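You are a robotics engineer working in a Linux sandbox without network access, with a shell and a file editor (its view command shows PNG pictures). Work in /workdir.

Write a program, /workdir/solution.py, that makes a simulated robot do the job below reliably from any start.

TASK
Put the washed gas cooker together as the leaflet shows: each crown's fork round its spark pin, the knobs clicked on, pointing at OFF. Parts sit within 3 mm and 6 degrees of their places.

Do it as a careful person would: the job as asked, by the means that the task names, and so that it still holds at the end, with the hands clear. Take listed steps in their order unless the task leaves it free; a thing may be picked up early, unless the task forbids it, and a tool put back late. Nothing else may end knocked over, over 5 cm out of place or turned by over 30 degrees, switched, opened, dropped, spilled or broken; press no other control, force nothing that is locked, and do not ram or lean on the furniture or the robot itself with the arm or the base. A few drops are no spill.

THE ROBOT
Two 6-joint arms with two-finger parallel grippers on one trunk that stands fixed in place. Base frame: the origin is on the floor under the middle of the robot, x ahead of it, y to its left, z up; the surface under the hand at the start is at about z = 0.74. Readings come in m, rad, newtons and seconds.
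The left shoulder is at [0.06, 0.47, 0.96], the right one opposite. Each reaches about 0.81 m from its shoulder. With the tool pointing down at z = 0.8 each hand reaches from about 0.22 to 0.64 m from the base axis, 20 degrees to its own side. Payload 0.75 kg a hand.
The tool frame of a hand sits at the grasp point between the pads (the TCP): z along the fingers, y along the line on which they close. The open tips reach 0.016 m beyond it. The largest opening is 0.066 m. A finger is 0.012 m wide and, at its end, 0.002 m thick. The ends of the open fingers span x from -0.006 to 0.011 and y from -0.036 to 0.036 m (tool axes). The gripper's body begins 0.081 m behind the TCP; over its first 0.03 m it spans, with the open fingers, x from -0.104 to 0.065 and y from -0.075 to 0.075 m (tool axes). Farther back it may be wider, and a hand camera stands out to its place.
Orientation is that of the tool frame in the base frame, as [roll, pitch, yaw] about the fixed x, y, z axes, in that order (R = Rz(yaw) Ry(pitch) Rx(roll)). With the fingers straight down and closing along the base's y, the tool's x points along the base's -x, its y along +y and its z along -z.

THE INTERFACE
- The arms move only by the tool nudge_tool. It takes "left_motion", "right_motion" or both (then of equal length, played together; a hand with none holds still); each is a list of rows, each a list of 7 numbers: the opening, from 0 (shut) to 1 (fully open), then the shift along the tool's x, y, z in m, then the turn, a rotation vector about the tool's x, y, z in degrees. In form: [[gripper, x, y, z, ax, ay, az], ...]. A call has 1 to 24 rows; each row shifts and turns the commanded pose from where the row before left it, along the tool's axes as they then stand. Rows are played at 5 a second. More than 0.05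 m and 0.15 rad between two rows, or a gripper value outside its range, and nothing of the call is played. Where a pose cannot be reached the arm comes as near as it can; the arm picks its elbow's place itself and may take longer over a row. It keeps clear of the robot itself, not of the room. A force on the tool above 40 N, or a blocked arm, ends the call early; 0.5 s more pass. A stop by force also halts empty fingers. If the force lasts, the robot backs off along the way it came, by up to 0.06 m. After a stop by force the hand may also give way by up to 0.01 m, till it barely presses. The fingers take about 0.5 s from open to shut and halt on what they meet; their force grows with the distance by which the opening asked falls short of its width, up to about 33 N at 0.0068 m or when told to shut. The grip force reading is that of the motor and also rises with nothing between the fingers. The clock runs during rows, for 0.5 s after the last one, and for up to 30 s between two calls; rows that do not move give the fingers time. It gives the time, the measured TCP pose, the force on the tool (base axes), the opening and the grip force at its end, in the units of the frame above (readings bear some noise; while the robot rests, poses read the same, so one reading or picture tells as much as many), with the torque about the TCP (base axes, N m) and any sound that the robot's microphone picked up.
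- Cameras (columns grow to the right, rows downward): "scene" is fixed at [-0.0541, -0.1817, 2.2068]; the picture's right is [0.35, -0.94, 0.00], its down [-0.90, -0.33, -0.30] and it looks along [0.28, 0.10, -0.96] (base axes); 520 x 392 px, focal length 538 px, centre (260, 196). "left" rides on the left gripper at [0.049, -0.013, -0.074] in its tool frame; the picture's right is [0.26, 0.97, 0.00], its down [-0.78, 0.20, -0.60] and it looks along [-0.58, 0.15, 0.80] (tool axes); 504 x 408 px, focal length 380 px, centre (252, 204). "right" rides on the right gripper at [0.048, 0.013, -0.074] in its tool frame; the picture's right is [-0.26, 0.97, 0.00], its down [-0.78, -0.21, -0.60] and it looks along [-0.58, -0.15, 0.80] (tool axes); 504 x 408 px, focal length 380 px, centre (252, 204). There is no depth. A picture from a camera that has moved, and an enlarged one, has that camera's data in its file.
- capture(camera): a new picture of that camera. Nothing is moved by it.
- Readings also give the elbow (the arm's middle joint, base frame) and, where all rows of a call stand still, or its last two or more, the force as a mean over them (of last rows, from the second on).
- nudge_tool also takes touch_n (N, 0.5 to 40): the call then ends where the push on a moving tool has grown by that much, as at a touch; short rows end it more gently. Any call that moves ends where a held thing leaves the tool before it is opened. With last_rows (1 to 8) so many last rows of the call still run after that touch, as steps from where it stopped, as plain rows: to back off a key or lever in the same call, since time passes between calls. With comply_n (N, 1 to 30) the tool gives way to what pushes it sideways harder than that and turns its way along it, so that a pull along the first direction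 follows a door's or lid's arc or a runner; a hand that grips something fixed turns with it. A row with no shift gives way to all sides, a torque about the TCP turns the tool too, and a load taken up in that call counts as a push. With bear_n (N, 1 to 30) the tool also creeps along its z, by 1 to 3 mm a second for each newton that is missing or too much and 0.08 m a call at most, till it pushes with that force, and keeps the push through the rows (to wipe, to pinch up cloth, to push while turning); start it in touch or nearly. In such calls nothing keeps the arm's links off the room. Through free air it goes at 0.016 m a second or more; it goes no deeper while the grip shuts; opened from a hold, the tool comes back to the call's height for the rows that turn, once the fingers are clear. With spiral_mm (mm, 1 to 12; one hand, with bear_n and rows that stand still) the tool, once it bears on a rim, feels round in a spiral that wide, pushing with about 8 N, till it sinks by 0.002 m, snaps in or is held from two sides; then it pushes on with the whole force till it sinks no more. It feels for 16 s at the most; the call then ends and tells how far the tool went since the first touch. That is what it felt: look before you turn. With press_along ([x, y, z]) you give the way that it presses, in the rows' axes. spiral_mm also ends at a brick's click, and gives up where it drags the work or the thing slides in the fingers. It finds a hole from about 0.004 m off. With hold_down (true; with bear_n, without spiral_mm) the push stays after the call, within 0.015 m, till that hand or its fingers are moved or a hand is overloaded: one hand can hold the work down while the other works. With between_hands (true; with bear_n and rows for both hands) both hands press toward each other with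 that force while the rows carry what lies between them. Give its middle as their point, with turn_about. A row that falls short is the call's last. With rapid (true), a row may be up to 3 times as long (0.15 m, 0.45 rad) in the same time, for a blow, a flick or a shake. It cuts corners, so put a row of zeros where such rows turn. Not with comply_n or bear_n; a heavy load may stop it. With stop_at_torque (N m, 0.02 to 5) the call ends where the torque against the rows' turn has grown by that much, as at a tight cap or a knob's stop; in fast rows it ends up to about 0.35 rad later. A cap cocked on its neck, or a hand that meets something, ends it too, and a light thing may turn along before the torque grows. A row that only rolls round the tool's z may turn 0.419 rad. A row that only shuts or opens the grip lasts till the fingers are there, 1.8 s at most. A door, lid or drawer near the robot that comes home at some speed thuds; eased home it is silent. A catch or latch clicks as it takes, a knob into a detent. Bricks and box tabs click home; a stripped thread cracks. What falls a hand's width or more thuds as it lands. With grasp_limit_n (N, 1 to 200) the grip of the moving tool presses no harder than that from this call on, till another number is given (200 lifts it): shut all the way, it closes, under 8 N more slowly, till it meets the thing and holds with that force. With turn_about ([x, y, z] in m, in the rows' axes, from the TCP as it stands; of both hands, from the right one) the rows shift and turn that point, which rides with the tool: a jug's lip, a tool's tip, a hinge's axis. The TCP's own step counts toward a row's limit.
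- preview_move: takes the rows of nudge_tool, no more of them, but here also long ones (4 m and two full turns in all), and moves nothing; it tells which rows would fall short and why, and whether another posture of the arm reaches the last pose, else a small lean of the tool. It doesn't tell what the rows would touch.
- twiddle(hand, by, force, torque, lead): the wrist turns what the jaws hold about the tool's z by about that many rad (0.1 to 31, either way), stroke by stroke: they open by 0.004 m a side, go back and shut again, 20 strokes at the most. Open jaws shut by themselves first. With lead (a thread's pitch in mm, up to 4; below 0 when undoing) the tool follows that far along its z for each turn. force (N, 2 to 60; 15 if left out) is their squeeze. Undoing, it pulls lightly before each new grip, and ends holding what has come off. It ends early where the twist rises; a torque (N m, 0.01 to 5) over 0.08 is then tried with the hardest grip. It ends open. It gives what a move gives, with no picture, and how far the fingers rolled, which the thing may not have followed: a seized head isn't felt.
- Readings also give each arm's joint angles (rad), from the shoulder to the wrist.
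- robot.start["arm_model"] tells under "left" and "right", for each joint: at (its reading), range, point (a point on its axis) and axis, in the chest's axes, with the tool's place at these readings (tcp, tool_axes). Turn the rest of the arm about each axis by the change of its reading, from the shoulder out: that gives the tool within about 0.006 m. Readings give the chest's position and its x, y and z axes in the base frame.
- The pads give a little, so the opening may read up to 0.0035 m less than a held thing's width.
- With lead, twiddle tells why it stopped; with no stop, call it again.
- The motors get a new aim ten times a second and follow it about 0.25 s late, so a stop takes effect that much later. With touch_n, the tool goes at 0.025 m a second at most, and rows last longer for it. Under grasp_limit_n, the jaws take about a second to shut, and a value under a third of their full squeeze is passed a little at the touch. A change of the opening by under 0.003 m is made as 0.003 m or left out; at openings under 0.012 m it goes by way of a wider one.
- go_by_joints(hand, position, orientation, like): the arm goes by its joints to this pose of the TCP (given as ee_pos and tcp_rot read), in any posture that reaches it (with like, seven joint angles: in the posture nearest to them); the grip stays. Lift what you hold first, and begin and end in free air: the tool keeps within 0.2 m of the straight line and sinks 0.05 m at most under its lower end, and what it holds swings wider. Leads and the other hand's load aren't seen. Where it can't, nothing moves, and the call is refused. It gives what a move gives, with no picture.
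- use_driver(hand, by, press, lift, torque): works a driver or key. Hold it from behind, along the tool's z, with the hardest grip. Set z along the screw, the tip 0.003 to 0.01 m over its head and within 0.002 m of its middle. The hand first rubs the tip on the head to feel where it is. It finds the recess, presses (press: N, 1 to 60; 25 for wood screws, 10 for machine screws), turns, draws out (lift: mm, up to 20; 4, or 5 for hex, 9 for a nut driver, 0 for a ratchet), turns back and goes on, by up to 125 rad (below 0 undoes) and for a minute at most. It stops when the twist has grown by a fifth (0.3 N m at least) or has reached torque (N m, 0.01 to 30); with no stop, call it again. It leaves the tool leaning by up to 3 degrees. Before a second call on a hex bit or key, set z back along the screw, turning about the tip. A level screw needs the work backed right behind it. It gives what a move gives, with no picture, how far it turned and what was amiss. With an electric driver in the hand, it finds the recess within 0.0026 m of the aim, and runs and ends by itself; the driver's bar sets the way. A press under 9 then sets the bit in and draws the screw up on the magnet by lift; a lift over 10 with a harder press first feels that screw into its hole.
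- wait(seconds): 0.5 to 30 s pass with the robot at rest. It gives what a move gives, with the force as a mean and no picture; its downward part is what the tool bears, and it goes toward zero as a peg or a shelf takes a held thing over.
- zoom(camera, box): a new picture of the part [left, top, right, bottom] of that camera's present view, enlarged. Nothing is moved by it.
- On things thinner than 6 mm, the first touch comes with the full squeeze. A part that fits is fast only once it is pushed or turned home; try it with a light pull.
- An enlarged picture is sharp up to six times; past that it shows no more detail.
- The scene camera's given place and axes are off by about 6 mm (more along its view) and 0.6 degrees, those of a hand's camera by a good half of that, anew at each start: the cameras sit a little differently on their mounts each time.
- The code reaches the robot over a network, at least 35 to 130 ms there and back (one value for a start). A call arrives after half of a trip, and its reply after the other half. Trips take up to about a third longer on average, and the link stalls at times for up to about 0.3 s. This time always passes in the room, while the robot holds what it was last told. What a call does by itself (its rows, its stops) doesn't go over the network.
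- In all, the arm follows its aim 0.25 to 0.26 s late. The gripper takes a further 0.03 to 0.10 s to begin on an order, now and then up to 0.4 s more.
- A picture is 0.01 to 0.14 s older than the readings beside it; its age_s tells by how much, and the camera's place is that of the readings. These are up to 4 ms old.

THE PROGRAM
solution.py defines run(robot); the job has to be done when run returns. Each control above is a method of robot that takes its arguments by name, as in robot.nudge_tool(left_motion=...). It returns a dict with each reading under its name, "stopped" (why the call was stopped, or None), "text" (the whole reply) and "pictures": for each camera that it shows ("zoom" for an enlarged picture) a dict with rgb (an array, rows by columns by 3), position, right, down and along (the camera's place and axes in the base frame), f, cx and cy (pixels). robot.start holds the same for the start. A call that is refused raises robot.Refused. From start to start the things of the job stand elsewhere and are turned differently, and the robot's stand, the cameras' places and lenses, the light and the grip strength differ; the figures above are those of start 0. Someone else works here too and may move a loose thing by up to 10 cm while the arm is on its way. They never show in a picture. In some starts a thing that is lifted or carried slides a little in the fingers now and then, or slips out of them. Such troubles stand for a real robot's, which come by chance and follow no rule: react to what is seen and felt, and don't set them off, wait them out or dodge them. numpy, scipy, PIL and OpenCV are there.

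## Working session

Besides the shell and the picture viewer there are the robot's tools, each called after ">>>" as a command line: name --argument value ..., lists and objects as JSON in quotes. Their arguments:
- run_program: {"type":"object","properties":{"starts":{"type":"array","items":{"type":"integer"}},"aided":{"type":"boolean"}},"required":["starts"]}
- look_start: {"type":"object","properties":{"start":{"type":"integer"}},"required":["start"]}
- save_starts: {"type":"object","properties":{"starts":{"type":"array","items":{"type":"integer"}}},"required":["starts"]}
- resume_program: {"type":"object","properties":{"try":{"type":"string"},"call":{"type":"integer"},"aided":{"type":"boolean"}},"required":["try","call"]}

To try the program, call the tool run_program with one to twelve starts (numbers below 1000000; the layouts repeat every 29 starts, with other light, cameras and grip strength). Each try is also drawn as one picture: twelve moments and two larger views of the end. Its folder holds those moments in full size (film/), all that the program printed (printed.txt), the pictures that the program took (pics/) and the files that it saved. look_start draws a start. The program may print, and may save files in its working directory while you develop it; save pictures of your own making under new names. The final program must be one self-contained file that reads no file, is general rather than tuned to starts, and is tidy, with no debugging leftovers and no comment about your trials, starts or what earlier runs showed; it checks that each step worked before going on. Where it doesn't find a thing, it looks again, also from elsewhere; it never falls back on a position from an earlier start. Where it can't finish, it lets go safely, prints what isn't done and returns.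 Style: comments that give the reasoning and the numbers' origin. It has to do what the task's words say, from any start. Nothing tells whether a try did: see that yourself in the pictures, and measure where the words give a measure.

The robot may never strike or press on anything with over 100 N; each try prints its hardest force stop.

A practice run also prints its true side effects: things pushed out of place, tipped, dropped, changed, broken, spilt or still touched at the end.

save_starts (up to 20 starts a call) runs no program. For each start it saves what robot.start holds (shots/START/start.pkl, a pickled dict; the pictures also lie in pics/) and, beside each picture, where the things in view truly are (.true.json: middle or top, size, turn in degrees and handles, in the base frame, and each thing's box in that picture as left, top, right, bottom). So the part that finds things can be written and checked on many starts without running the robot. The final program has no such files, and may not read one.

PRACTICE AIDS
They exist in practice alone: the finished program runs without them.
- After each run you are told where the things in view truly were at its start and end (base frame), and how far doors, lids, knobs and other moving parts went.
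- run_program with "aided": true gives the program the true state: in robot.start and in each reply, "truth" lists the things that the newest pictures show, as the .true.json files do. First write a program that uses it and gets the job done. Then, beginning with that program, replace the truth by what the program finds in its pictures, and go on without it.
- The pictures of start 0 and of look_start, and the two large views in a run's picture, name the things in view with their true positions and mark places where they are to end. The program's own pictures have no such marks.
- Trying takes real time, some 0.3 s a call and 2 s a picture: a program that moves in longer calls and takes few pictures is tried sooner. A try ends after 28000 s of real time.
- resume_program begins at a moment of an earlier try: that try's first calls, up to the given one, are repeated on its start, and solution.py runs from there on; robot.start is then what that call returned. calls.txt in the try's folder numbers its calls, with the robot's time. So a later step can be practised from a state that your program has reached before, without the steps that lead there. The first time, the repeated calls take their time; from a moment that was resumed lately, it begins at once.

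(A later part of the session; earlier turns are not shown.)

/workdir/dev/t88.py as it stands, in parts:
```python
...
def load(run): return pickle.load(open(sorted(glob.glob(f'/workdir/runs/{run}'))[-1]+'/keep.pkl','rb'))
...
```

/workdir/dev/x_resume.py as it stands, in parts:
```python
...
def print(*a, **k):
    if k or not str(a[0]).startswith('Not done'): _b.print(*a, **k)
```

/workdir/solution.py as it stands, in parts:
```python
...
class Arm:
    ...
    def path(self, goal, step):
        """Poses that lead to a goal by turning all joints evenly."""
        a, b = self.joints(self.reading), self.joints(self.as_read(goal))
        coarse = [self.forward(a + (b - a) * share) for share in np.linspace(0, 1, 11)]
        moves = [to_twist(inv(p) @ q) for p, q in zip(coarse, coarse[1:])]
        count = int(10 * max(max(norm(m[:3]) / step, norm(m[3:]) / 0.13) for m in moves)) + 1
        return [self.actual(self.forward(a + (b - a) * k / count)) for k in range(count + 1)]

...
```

View /workdir/dev/a.png

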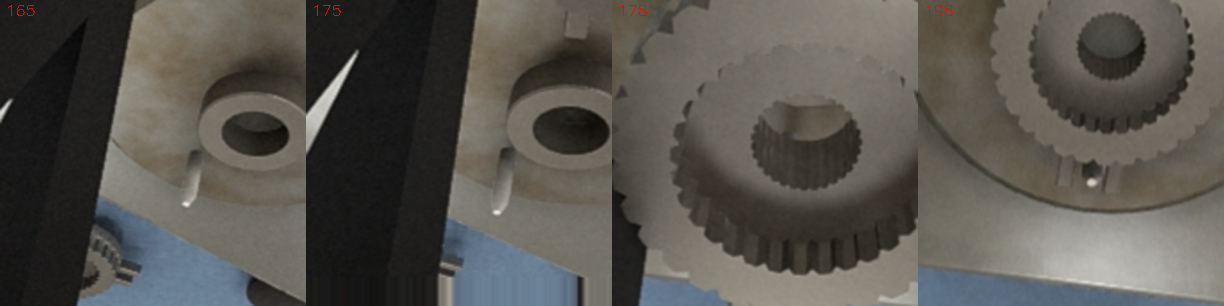

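>>> run_program --starts '[140,141,142,143,144,145,146,147,148,149,150,151]'

```text
start 140: the program ran to its end; ended at 1230 s after 801 calls; force stops 0; side effects: none; picture: runs/060_start140/film.png
truly, at the start (base frame, m): table-top gas cooker middle [0.366, -0.047, 0.781], turned -91.0 degrees; large flame crown middle [0.564, -0.168, 0.75], turned -62.0 degrees; large flame cap middle [0.647, -0.259, 0.746], turned 80.0 degrees; round pot support middle [0.306, 0.38, 0.763], turned -93.0 degrees; small flame crown middle [0.561, 0.049, 0.75], turned -177.0 degrees; small flame cap middle [0.556, -0.075, 0.746], turned -90.0 degrees; round pot support middle [0.56, 0.404, 0.763], turned -152.0 degrees; medium flame crown middle [0.636, 0.033, 0.75], turned -94.0 degrees; medium flame cap middle [0.589, 0.239, 0.746], turned 135.0 degrees; round pot support middle [0.368, -0.401, 0.763], turned -163.0 degrees; gas knob middle [0.54, -0.38, 0.753], turned 5.0 degrees; gas knob middle [0.529, -0.443, 0.753], turned 118.0 degrees; gas knob middle [0.604, -0.334, 0.753], turned 143.0 degrees; leaflet middle [0.804, -0.107, 0.873], turned -88.0 degrees
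truly, at the end (base frame, m): table-top gas cooker middle [0.366, -0.047, 0.781], turned -91.0 degrees; large flame crown middle [0.386, 0.117, 0.815], turned -91.0 degrees; large flame cap middle [0.381, 0.117, 0.826], turned 139.0 degrees; round pot support middle [0.378, -0.048, 0.821], turned 179.0 degrees; small flame crown middle [0.385, -0.047, 0.815], turned -90.0 degrees; small flame cap middle [0.38, -0.047, 0.826], turned -72.0 degrees; round pot support middle [0.38, 0.117, 0.821], turned 179.0 degrees; medium flame crown middle [0.382, -0.211, 0.815], turned -94.0 degrees; medium flame cap middle [0.377, -0.211, 0.826], turned 64.0 degrees; round pot support middle [0.375, -0.212, 0.821], turned -91.0 degrees; gas knob middle [0.274, -0.045, 0.813], turned -90.0 degrees; gas knob middle [0.272, -0.21, 0.813], turned -90.0 degrees; gas knob middle [0.277, 0.12, 0.813], turned -92.0 degrees

start 141: the program ran to its end; ended at 1249 s after 840 calls; force stops 0; side effects: none; picture: runs/060_start141/film.png
truly, at the start (base frame, m): table-top gas cooker middle [0.37, 0.036, 0.781], turned -87.0 degrees; large flame crown middle [0.577, -0.093, 0.75], turned 108.0 degrees; large flame cap middle [0.419, -0.487, 0.746], turned -134.0 degrees; round pot support middle [0.277, 0.435, 0.763], turned 61.0 degrees; small flame crown middle [0.574, 0.244, 0.75], turned -129.0 degrees; small flame cap middle [0.66, 0.123, 0.746], turned 129.0 degrees; round pot support middle [0.506, 0.4, 0.763], turned -2.0 degrees; medium flame crown middle [0.568, 0.151, 0.75], turned -79.0 degrees; medium flame cap middle [0.601, 0.028, 0.746], turned 115.0 degrees; round pot support middle [0.308, -0.346, 0.763], turned -176.0 degrees; gas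 knob middle [0.437, -0.295, 0.753], turned -100.0 degrees; gas knob middle [0.413, -0.381, 0.753], turned 12.0 degrees; gas knob middle [0.563, -0.229, 0.753], turned -112.0 degrees
truly, at the end (base frame, m): table-top gas cooker middle [0.37, 0.036, 0.781], turned -87.0 degrees; large flame crown middle [0.378, 0.201, 0.815], turned -87.0 degrees; large flame cap middle [0.373, 0.201, 0.826], turned -51.0 degrees; round pot support middle [0.373, 0.2, 0.821], turned 93.0 degrees; small flame crown middle [0.387, 0.036, 0.815], turned -88.0 degrees; small flame cap middle [0.381, 0.036, 0.826], turned 16.0 degrees; round pot support middle [0.38, 0.037, 0.821], turned 3.0 degrees; medium flame crown middle [0.396, -0.128, 0.815], turned -83.0 degrees; medium flame cap middle [0.39, -0.129, 0.826], turned 93.0 degrees; round pot support middle [0.39, -0.129, 0.821], turned -177.0 degrees; gas knob middle [0.278, 0.031, 0.813], turned -85.0 degrees; gas knob middle [0.287, -0.134, 0.813], turned -86.0 degrees; gas knob middle [0.269, 0.196, 0.813], turned -88.0 degrees
medium crown: the fingers did not close on it

start 142: the program ran to its end; ended at 1294 s after 819 calls; force stops 0; side effects: none; picture: runs/060_start142/film.png
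truly, at the start (base frame, m): table-top gas cooker middle [0.416, 0.135, 0.781], turned -91.0 degrees; large flame crown middle [0.611, -0.085, 0.75], turned 176.0 degrees; large flame cap middle [0.643, -0.293, 0.746], turned 24.0 degrees; round pot support middle [0.385, 0.524, 0.763], turned -116.0 degrees; small flame crown middle [0.693, 0.283, 0.75], turned -77.0 degrees; small flame cap middle [0.6, 0.066, 0.746], turned -6.0 degrees; round pot support middle [0.57, 0.536, 0.763], turned -40.0 degrees; medium flame crown middle [0.686, 0.102, 0.75], turned -66.0 degrees; medium flame cap middle [0.707, -0.189, 0.746], turned 29.0 degrees; round pot support middle [0.383, -0.296, 0.763], turned -172.0 degrees; gas knob middle [0.535, -0.158, 0.753], turned 4.0 degrees; gas knob middle [0.532, -0.273, 0.753], turned -32.0 degrees; gas knob middle [0.591, -0.218, 0.753], turned 1.0 degrees
truly, at the end (base frame, m): table-top gas cooker middle [0.416, 0.135, 0.781], turned -91.0 degrees; large flame crown middle [0.436, 0.299, 0.815], turned -91.0 degrees; large flame cap middle [0.432, 0.299, 0.826], turned 97.0 degrees; round pot support middle [0.428, 0.136, 0.821], turned 179.0 degrees; small flame crown middle [0.433, 0.135, 0.815], turned -88.0 degrees; small flame cap middle [0.427, 0.135, 0.826], turned -36.0 degrees; round pot support middle [0.43, 0.299, 0.821], turned -91.0 degrees; medium flame cap middle [0.426, -0.032, 0.826], turned 138.0 degrees; round pot support middle [0.425, -0.031, 0.821], turned 179.0 degrees; gas knob middle [0.327, 0.301, 0.813], turned -92.0 degrees; gas knob middle [0.322, -0.029, 0.813], turned -90.0 degrees; gas knob middle [0.324, 0.136, 0.813], turned -93.0 degrees

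start 143: the program ran to its end; ended at 1101 s after 760 calls; force stops 0; side effects: none; picture: runs/060_start143/film.png
truly, at the start (base frame, m): table-top gas cooker middle [0.327, 0.06, 0.781], turned -90.0 degrees; large flame crown middle [0.553, -0.069, 0.75], turned -60.0 degrees; large flame cap middle [0.593, -0.197, 0.746], turned 52.0 degrees; round pot support middle [0.284, 0.418, 0.763], turned -48.0 degrees; small flame crown middle [0.611, 0.269, 0.75], turned 98.0 degrees; small flame cap middle [0.595, 0.075, 0.746], turned 171.0 degrees; round pot support middle [0.448, 0.422, 0.763], turned -84.0 degrees; medium flame crown middle [0.501, 0.248, 0.75], turned -95.0 degrees; medium flame cap middle [0.522, 0.059, 0.746], turned 67.0 degrees; round pot support middle [0.285, -0.31, 0.763], turned 164.0 degrees; gas knob middle [0.5, -0.186, 0.753], turned 28.0 degrees; gas knob middle [0.511, -0.341, 0.753], turned 36.0 degrees; gas knob middle [0.431, -0.342, 0.753], turned 20.0 degrees
truly, at the end (base frame, m): table-top gas cooker middle [0.327, 0.06, 0.781], turned -90.0 degrees; large flame crown middle [0.345, 0.225, 0.815], turned -87.0 degrees; large flame cap middle [0.34, 0.224, 0.826], turned 83.0 degrees; round pot support middle [0.339, 0.059, 0.821], turned -90.0 degrees; small flame crown middle [0.345, 0.06, 0.815], turned -90.0 degrees; small flame cap middle [0.34, 0.059, 0.826], turned 166.0 degrees; round pot support middle [0.338, 0.225, 0.821], turned -90.0 degrees; medium flame crown middle [0.346, -0.105, 0.815], turned -89.0 degrees; medium flame cap middle [0.34, -0.104, 0.826], turned 42.0 degrees; round pot support middle [0.342, -0.104, 0.821], turned 180.0 degrees; gas knob middle [0.234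, 0.225, 0.813], turned -91.0 degrees; gas knob middle [0.235, 0.06, 0.813], turned -88.0 degrees; gas knob middle [0.236, -0.105, 0.813], turned -89.0 degrees

start 144: the program ran to its end; ended at 1498 s after 1045 calls; force stops 0; side effects: none; picture: runs/060_start144/film.png
truly, at the start (base frame, m): table-top gas cooker middle [0.419, 0.0, 0.781], turned -89.0 degrees; large flame crown middle [0.683, -0.08, 0.75], turned -20.0 degrees; large flame cap middle [0.683, -0.31, 0.746], turned -161.0 degrees; round pot support middle [0.437, 0.364, 0.763], turned -112.0 degrees; small flame crown middle [0.682, 0.248, 0.75], turned -145.0 degrees; small flame cap middle [0.592, -0.084, 0.746], turned -36.0 degrees; round pot support middle [0.642, 0.375, 0.763], turned -17.0 degrees; medium flame crown middle [0.65, 0.093, 0.75], turned -101.0 degrees; medium flame cap middle [0.585, 0.002, 0.746], turned -90.0 degrees; round pot support middle [0.355, -0.364, 0.763], turned 63.0 degrees; gas knob middle [0.628, -0.404, 0.753], turned 31.0 degrees; gas knob middle [0.482, -0.374, 0.753], turned -104.0 degrees; gas knob middle [0.589, -0.251, 0.753], turned -149.0 degrees
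truly, at the end (base frame, m): table-top gas cooker middle [0.419, 0.0, 0.781], turned -89.0 degrees; large flame crown middle [0.434, 0.166, 0.815], turned -89.0 degrees; large flame cap middle [0.428, 0.167, 0.826], turned -47.0 degrees; round pot support middle [0.432, 0.0, 0.821], turned -89.0 degrees; small flame cap middle [0.432, 0.0, 0.826], turned -1.0 degrees; round pot support middle [0.429, 0.165, 0.821], turned -89.0 degrees; medium flame crown middle [0.439, -0.165, 0.815], turned -90.0 degrees; medium flame cap middle [0.433, -0.166, 0.826], turned -135.0 degrees; round pot support middle [0.432, -0.166, 0.821], turned 1.0 degrees; gas knob middle [0.329, -0.166, 0.813], turned -90.0 degrees; gas knob middle [0.327, -0.001, 0.813], turned -90.0 degrees; gas knob middle [0.324, 0.164, 0.813], turned -90.0 degrees
medium cap: the hand came down on something
large cap: it is not seen in the fingers

start 145: the program ran to its end; ended at 1194 s after 781 calls; force stops 0; side effects: none; picture: runs/060_start145/film.png
truly, at the start (base frame, m): table-top gas cooker middle [0.358, 0.0, 0.781], turned -90.0 degrees; large flame crown middle [0.544, -0.109, 0.75], turned -22.0 degrees; large flame cap middle [0.485, -0.363, 0.746], turned 89.0 degrees; round pot support middle [0.346, 0.387, 0.763], turned 28.0 degrees; small flame crown middle [0.551, 0.121, 0.75], turned -80.0 degrees; small flame cap middle [0.601, -0.247, 0.746], turned -162.0 degrees; round pot support middle [0.531, 0.388, 0.763], turned -135.0 degrees; medium flame crown middle [0.611, -0.009, 0.75], turned 31.0 degrees; medium flame cap middle [0.651, 0.092, 0.746], turned -85.0 degrees; round pot support middle [0.319, -0.402, 0.763], turned 3.0 degrees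; gas knob middle [0.612, -0.384, 0.753], turned -3.0 degrees; gas knob middle [0.415, -0.566, 0.753], turned 19.0 degrees; gas knob middle [0.556, -0.315, 0.753], turned 49.0 degrees
truly, at the end (base frame, m): table-top gas cooker middle [0.358, 0.0, 0.781], turned -90.0 degrees; large flame crown middle [0.374, 0.165, 0.815], turned -90.0 degrees; large flame cap middle [0.368, 0.166, 0.826], turned 165.0 degrees; round pot support middle [0.371, 0.0, 0.821], turned 0.0 degrees; small flame cap middle [0.37, 0.001, 0.826], turned -127.0 degrees; round pot support middle [0.369, 0.164, 0.821], turned -180.0 degrees; medium flame crown middle [0.377, -0.165, 0.815], turned -91.0 degrees; medium flame cap middle [0.372, -0.166, 0.826], turned -74.0 degrees; round pot support middle [0.372, -0.164, 0.821], turned 0.0 degrees; gas knob middle [0.266, -0.001, 0.813], turned -89.0 degrees; gas knob middle [0.267, -0.166, 0.813], turned -89.0 degrees; gas knob middle [0.265, 0.164, 0.813], turned -91.0 degrees

start 146: the program ran to its end; ended at 1168 s after 791 calls; force stops 0; side effects: none; picture: runs/060_start146/film.png
truly, at the start (base frame, m): table-top gas cooker middle [0.37, -0.018, 0.781], turned -93.0 degrees; large flame crown middle [0.574, -0.151, 0.75], turned -59.0 degrees; large flame cap middle [0.714, -0.284, 0.746], turned -112.0 degrees; round pot support middle [0.35, 0.492, 0.763], turned 119.0 degrees; small flame crown middle [0.651, 0.249, 0.75], turned -37.0 degrees; small flame cap middle [0.634, -0.061, 0.746], turned -121.0 degrees; round pot support middle [0.559, 0.396, 0.763], turned -24.0 degrees; medium flame crown middle [0.549, 0.027, 0.75], turned -99.0 degrees; medium flame cap middle [0.65,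 0.137, 0.746], turned 116.0 degrees; round pot support middle [0.4, -0.366, 0.763], turned 1.0 degrees; gas knob middle [0.551, -0.322, 0.753], turned 130.0 degrees; gas knob middle [0.59, -0.417, 0.753], turned -112.0 degrees; gas knob middle [0.583, -0.237, 0.753], turned -23.0 degrees
truly, at the end (base frame, m): table-top gas cooker middle [0.37, -0.018, 0.781], turned -93.0 degrees; large flame crown middle [0.396, 0.146, 0.815], turned -92.0 degrees; large flame cap middle [0.391, 0.147, 0.826], turned -46.0 degrees; round pot support middle [0.391, 0.146, 0.821], turned 177.0 degrees; small flame crown middle [0.388, -0.019, 0.815], turned -92.0 degrees; small flame cap middle [0.382, -0.019, 0.826], turned -128.0 degrees; round pot support middle [0.382, -0.019, 0.821], turned -93.0 degrees; medium flame crown middle [0.38, -0.184, 0.815], turned -93.0 degrees; medium flame cap middle [0.374, -0.184, 0.826], turned 64.0 degrees; round pot support middle [0.374, -0.184, 0.821], turned -2.0 degrees; gas knob middle [0.278, -0.014, 0.813], turned -91.0 degrees; gas knob middle [0.271, -0.179, 0.813], turned -92.0 degrees; gas knob middle [0.286, 0.151, 0.813], turned -95.0 degrees

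start 147: the program ran to its end; ended at 1355 s after 906 calls; force stops 0; side effects: none; picture: runs/060_start147/film.png
truly, at the start (base frame, m): table-top gas cooker middle [0.356, 0.016, 0.781], turned -90.0 degrees; large flame crown middle [0.624, -0.119, 0.75], turned -124.0 degrees; large flame cap middle [0.578, -0.229, 0.746], turned -82.0 degrees; round pot support middle [0.342, 0.37, 0.763], turned -24.0 degrees; small flame crown middle [0.629, 0.24, 0.75], turned -15.0 degrees; small flame cap middle [0.529, -0.068, 0.746], turned 49.0 degrees; round pot support middle [0.616, 0.381, 0.763], turned -50.0 degrees; medium flame crown middle [0.556, 0.153, 0.75], turned -57.0 degrees; medium flame cap middle [0.532, 0.042, 0.746], turned -68.0 degrees; round pot support middle [0.328, -0.436, 0.763], turned -130.0 degrees; gas knob middle [0.385, -0.289, 0.753], turned 61.0 degrees; gas knob middle [0.525, -0.473, 0.753], turned -61.0 degrees; gas knob middle [0.589, -0.314, 0.753], turned 78.0 degrees
truly, at the end (base frame, m): table-top gas cooker middle [0.356, 0.016, 0.781], turned -90.0 degrees; large flame crown middle [0.372, 0.182, 0.815], turned -91.0 degrees; large flame cap middle [0.366, 0.182, 0.826], turned -17.0 degrees; round pot support middle [0.367, 0.017, 0.821], turned 1.0 degrees; small flame crown middle [0.375, 0.016, 0.815], turned -88.0 degrees; small flame cap middle [0.369, 0.015, 0.826], turned 69.0 degrees; round pot support middle [0.368, 0.181, 0.821], turned -90.0 degrees; medium flame crown middle [0.376, -0.149, 0.815], turned -90.0 degrees; medium flame cap middle [0.371, -0.148, 0.826], turned -116.0 degrees; round pot support middle [0.37, -0.149, 0.821], turned -90.0 degrees; gas knob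 middle [0.263, 0.181, 0.813], turned -90.0 degrees; gas knob middle [0.266, -0.149, 0.813], turned -89.0 degrees; gas knob middle [0.264, 0.016, 0.813], turned -87.0 degrees
pot support: it is not where it was

start 148: the program ran to its end; ended at 1124 s after 748 calls; force stops 0; side effects: none; picture: runs/060_start148/film.png
truly, at the start (base frame, m): table-top gas cooker middle [0.392, 0.108, 0.781], turned -90.0 degrees; large flame crown middle [0.591, 0.053, 0.75], turned -73.0 degrees; large flame cap middle [0.613, -0.086, 0.746], turned -177.0 degrees; round pot support middle [0.365, 0.467, 0.763], turned 176.0 degrees; small flame crown middle [0.582, 0.348, 0.75], turned 63.0 degrees; small flame cap middle [0.638, 0.17, 0.746], turned -71.0 degrees; round pot support middle [0.56, 0.509, 0.763], turned 132.0 degrees; medium flame crown middle [0.645, 0.249, 0.75], turned 115.0 degrees; medium flame cap middle [0.562, 0.163, 0.746], turned -105.0 degrees; round pot support middle [0.346, -0.352, 0.763], turned -12.0 degrees; gas knob middle [0.462, -0.224, 0.753], turned 86.0 degrees; gas knob middle [0.385, -0.212, 0.753], turned -45.0 degrees; gas knob middle [0.59, -0.211, 0.753], turned -145.0 degrees
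truly, at the end (base frame, m): table-top gas cooker middle [0.392, 0.108, 0.781], turned -90.0 degrees; large flame crown middle [0.408, 0.274, 0.815], turned -90.0 degrees; large flame cap middle [0.403, 0.274, 0.826], turned -111.0 degrees; round pot support middle [0.405, 0.108, 0.821], turned 90.0 degrees; small flame crown middle [0.409, 0.108, 0.815], turned -89.0 degrees; small flame cap middle [0.403, 0.108, 0.826], turned -91.0 degrees; round pot support middle [0.403, 0.274, 0.821], turned 91.0 degrees; medium flame cap middle [0.406, -0.057, 0.826], turned -68.0 degrees; round pot support middle [0.406, -0.055, 0.821], turned 0.0 degrees; gas knob middle [0.301, -0.058, 0.813], turned -89.0 degrees; gas knob middle [0.299, 0.272, 0.813], turned -91.0 degrees; gas knob middle [0.3, 0.107, 0.813], turned -89.0 degrees

start 149: the program ran to its end; ended at 1110 s after 774 calls; force stops 0; side effects: none; picture: runs/060_start149/film.png
truly, at the start (base frame, m): table-top gas cooker middle [0.375, -0.019, 0.781], turned -91.0 degrees; large flame crown middle [0.57, -0.242, 0.75], turned 0.0 degrees; large flame cap middle [0.508, -0.492, 0.746], turned -28.0 degrees; round pot support middle [0.37, 0.404, 0.763], turned 75.0 degrees; small flame crown middle [0.637, 0.09, 0.75], turned 24.0 degrees; small flame cap middle [0.543, 0.067, 0.746], turned -178.0 degrees; round pot support middle [0.551, 0.347, 0.763], turned -109.0 degrees; medium flame crown middle [0.619, -0.019, 0.75], turned 173.0 degrees; medium flame cap middle [0.639, -0.152, 0.746], turned 77.0 degrees; round pot support middle [0.3, -0.387, 0.763], turned -126.0 degrees; gas knob middle [0.473, -0.339, 0.753], turned -69.0 degrees; gas knob middle [0.463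, -0.413, 0.753], turned -99.0 degrees; gas knob middle [0.738, -0.292, 0.753], turned 133.0 degrees
truly, at the end (base frame, m): table-top gas cooker middle [0.375, -0.019, 0.781], turned -91.0 degrees; large flame crown middle [0.394, 0.146, 0.815], turned -91.0 degrees; large flame cap middle [0.388, 0.146, 0.826], turned 31.0 degrees; round pot support middle [0.39, 0.145, 0.821], turned -1.0 degrees; small flame crown middle [0.393, -0.02, 0.815], turned -91.0 degrees; small flame cap middle [0.388, -0.019, 0.826], turned 135.0 degrees; round pot support middle [0.387, -0.019, 0.821], turned 179.0 degrees; medium flame crown middle [0.391, -0.185, 0.815], turned -92.0 degrees; medium flame cap middle [0.386, -0.186, 0.826], turned 116.0 degrees; round pot support middle [0.384, -0.184, 0.821], turned -90.0 degrees; gas knob middle [0.283, -0.018, 0.813], turned -90.0 degrees; gas knob middle [0.281, -0.183, 0.813], turned -90.0 degrees; gas knob middle [0.285, 0.147, 0.813], turned -93.0 degrees

start 150: the program ran to its end; ended at 1217 s after 809 calls; force stops 0; side effects: none; picture: runs/060_start150/film.png
truly, at the start (base frame, m): table-top gas cooker middle [0.383, 0.11, 0.781], turned -90.0 degrees; large flame crown middle [0.635, 0.076, 0.75], turned 105.0 degrees; large flame cap middle [0.646, -0.135, 0.746], turned 11.0 degrees; round pot support middle [0.3, 0.45, 0.763], turned -75.0 degrees; small flame crown middle [0.618, 0.178, 0.75], turned 26.0 degrees; small flame cap middle [0.547, 0.052, 0.746], turned 63.0 degrees; round pot support middle [0.53, 0.443, 0.763], turned -174.0 degrees; medium flame crown middle [0.64, 0.273, 0.75], turned -150.0 degrees; medium flame cap middle [0.652, 0.373, 0.746],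 turned -42.0 degrees; round pot support middle [0.372, -0.349, 0.763], turned 132.0 degrees; gas knob middle [0.497, -0.207, 0.753], turned 110.0 degrees; gas knob middle [0.557, -0.335, 0.753], turned -126.0 degrees; gas knob middle [0.583, -0.22, 0.753], turned -7.0 degrees
truly, at the end (base frame, m): table-top gas cooker middle [0.383, 0.11, 0.781], turned -90.0 degrees; large flame crown middle [0.401, 0.275, 0.815], turned -90.0 degrees; large flame cap middle [0.396, 0.275, 0.826], turned 89.0 degrees; round pot support middle [0.396, 0.274, 0.821], turned -180.0 degrees; small flame crown middle [0.4, 0.11, 0.815], turned -86.0 degrees; small flame cap middle [0.395, 0.109, 0.826], turned 82.0 degrees; round pot support middle [0.395, 0.109, 0.821], turned 180.0 degrees; medium flame crown middle [0.4, -0.056, 0.815], turned -89.0 degrees; medium flame cap middle [0.394, -0.055, 0.826], turned -37.0 degrees; round pot support middle [0.395, -0.054, 0.821], turned 180.0 degrees; gas knob middle [0.291, 0.11, 0.813], turned -91.0 degrees; gas knob middle [0.291, -0.055, 0.813], turned -91.0 degrees; gas knob middle [0.291, 0.275, 0.813], turned -92.0 degrees
medium cap: it is not where it was
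large cap: it is not seen in the fingers

start 151: the program ran to its end; ended at 1110 s after 736 calls; force stops 0; side effects: none; picture: runs/060_start151/film.png
truly, at the start (base frame, m): table-top gas cooker middle [0.326, 0.02, 0.781], turned -89.0 degrees; large flame crown middle [0.538, -0.152, 0.75], turned -142.0 degrees; large flame cap middle [0.651, -0.22, 0.746], turned -45.0 degrees; round pot support middle [0.252, 0.413, 0.763], turned -6.0 degrees; small flame crown middle [0.507, 0.172, 0.75], turned 11.0 degrees; small flame cap middle [0.495, -0.028, 0.746], turned -87.0 degrees; round pot support middle [0.511, 0.382, 0.763], turned -86.0 degrees; medium flame crown middle [0.558, 0.079, 0.75], turned -100.0 degrees; medium flame cap middle [0.575, -0.01, 0.746], turned 102.0 degrees; round pot support middle [0.24, -0.31, 0.763], turned 92.0 degrees; gas knob middle [0.347, -0.31, 0.753], turned -81.0 degrees; gas knob middle [0.451, -0.346, 0.753], turned -108.0 degrees; gas knob middle [0.534, -0.246, 0.753], turned -32.0 degrees
truly, at the end (base frame, m): table-top gas cooker middle [0.326, 0.02, 0.781], turned -89.0 degrees; large flame crown middle [0.341, 0.184, 0.815], turned -88.0 degrees; large flame cap middle [0.336, 0.185, 0.826], turned 20.0 degrees; round pot support middle [0.337, 0.184, 0.821], turned 90.0 degrees; small flame crown middle [0.344, 0.02, 0.815], turned -93.0 degrees; small flame cap middle [0.338, 0.021, 0.826], turned -41.0 degrees; round pot support middle [0.339, 0.021, 0.821], turned -89.0 degrees; medium flame crown middle [0.345, -0.145, 0.815], turned -86.0 degrees; medium flame cap middle [0.339, -0.146, 0.826], turned -112.0 degrees; round pot support middle [0.34, -0.144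, 0.821], turned 1.0 degrees; gas knob middle [0.234, 0.019, 0.813], turned -89.0 degrees; gas knob middle [0.236, -0.146, 0.813], turned -88.0 degrees; gas knob middle [0.232, 0.184, 0.813], turned -90.0 degrees
```

```bash
cd /workdir/dev && md5sum ../solution.py && python - <<'EOF'
import cv2, numpy as np, glob, json, os
rows=[]
for r,(cx,cy) in (('060_start142',(0.426,-0.031)),('060_start144',(0.432,0.0)),('060_start145',(0.370,0.0)),('060_start148',(0.405,-0.057))):
    tiles=[]
    for f in sorted(glob.glob(f'../runs/{r}/pics/*.png'), key=lambda f:int(os.path.basename(f).split('_')[0])):
        n=int(os.path.basename(f).split('_')[0])
        c=json.load(open(f[:-4]+'.json'))
        p=np.array([cx+.025,cy,.815])-np.array(c['position']); z=p@np.array(c['along'])
        u=c['cx']+c['f']*(p@np.array(c['right']))/z; v=c['cy']+c['f']*(p@np.array(c['down']))/z
        if n>100 and .125<z<.2 and 130<u<380 and 30<v<330:
            a=cv2.getRectSubPix(cv2.imread(f),(190,190),(u,v))
            cv2.putText(a,f'{r[-3:]}:{n}',(5,15),0,.45,(0,0,255),1); tiles.append(a)
    print(r,len(tiles))
    pick=[tiles[int(k)] for k in np.linspace(0,len(tiles)-1,7).round()]
    rows.append(np.hstack(pick))
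cv2.imwrite('a.png',np.vstack(rows))
EOF
```

```text
d5f3434c3b24eb860c2124ba84ead7d4  ../solution.py
060_start142 8
060_start144 6
060_start145 8
060_start148 12
```

View /workdir/dev/a.png

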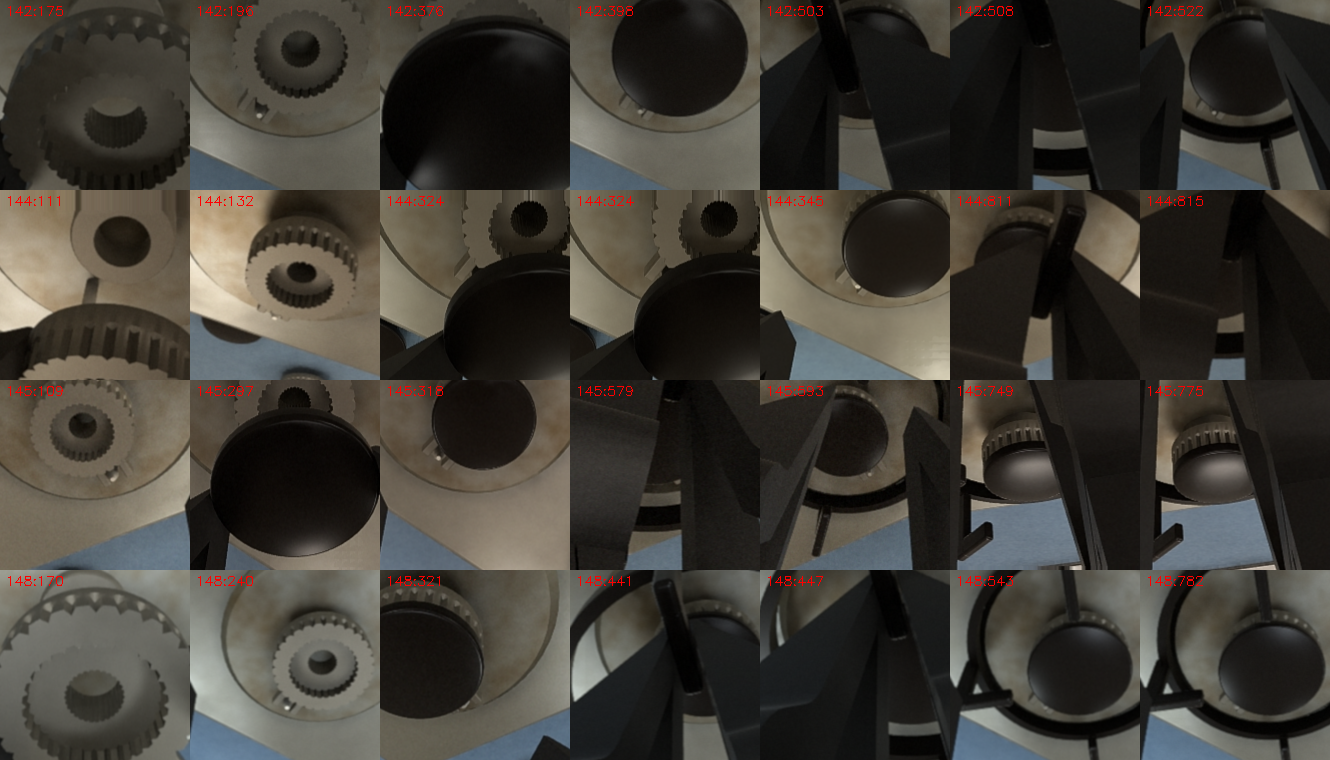

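```bash
cd /workdir/dev && python - <<'EOF'
import cv2, numpy as np, glob, os
rows=[]
for r in ('060_start144','060_start150'):
    fs=sorted(glob.glob(f'../runs/{r}/pics/*.png'), key=lambda f:int(os.path.basename(f).split('_')[0]))
    hand=[('left' in f or 'right' in f) for f in fs]
    for k in range(1,len(fs)):
        n=int(os.path.basename(fs[k]).split('_')[0])
        if n>100 and hand[k-1] and not hand[k]:
            before=[j for j in range(k) if hand[j]][-2:]; after=[j for j in range(k,len(fs)) if hand[j]][:1]
            t=[]
            for j in before+after:
                a=cv2.resize(cv2.imread(fs[j]),None,fx=.55,fy=.55); a=(255*(a/255.)**.6).astype(np.uint8)
                cv2.putText(a,r[-3:]+':'+os.path.basename(fs[j])[:-4],(5,15),0,.45,(0,0,255),1); t.append(a)
            rows.append(np.hstack(t))
print(len(rows)); cv2.imwrite('a.png',np.vstack(rows[:4]))
EOF
```

```text
4
```

View /workdir/dev/a.png

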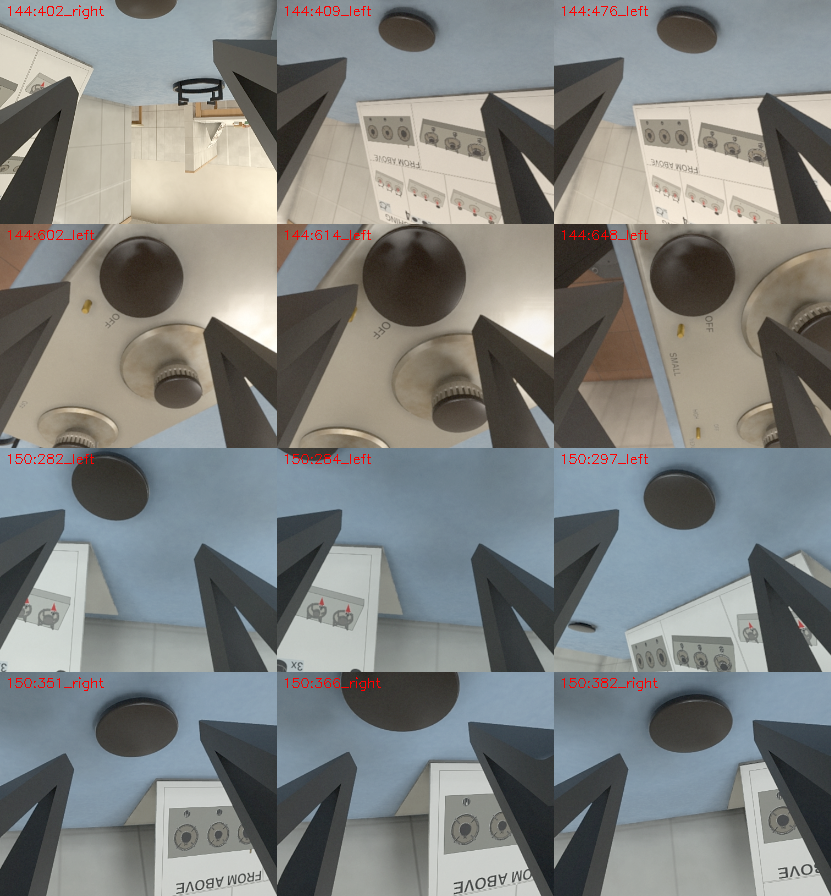

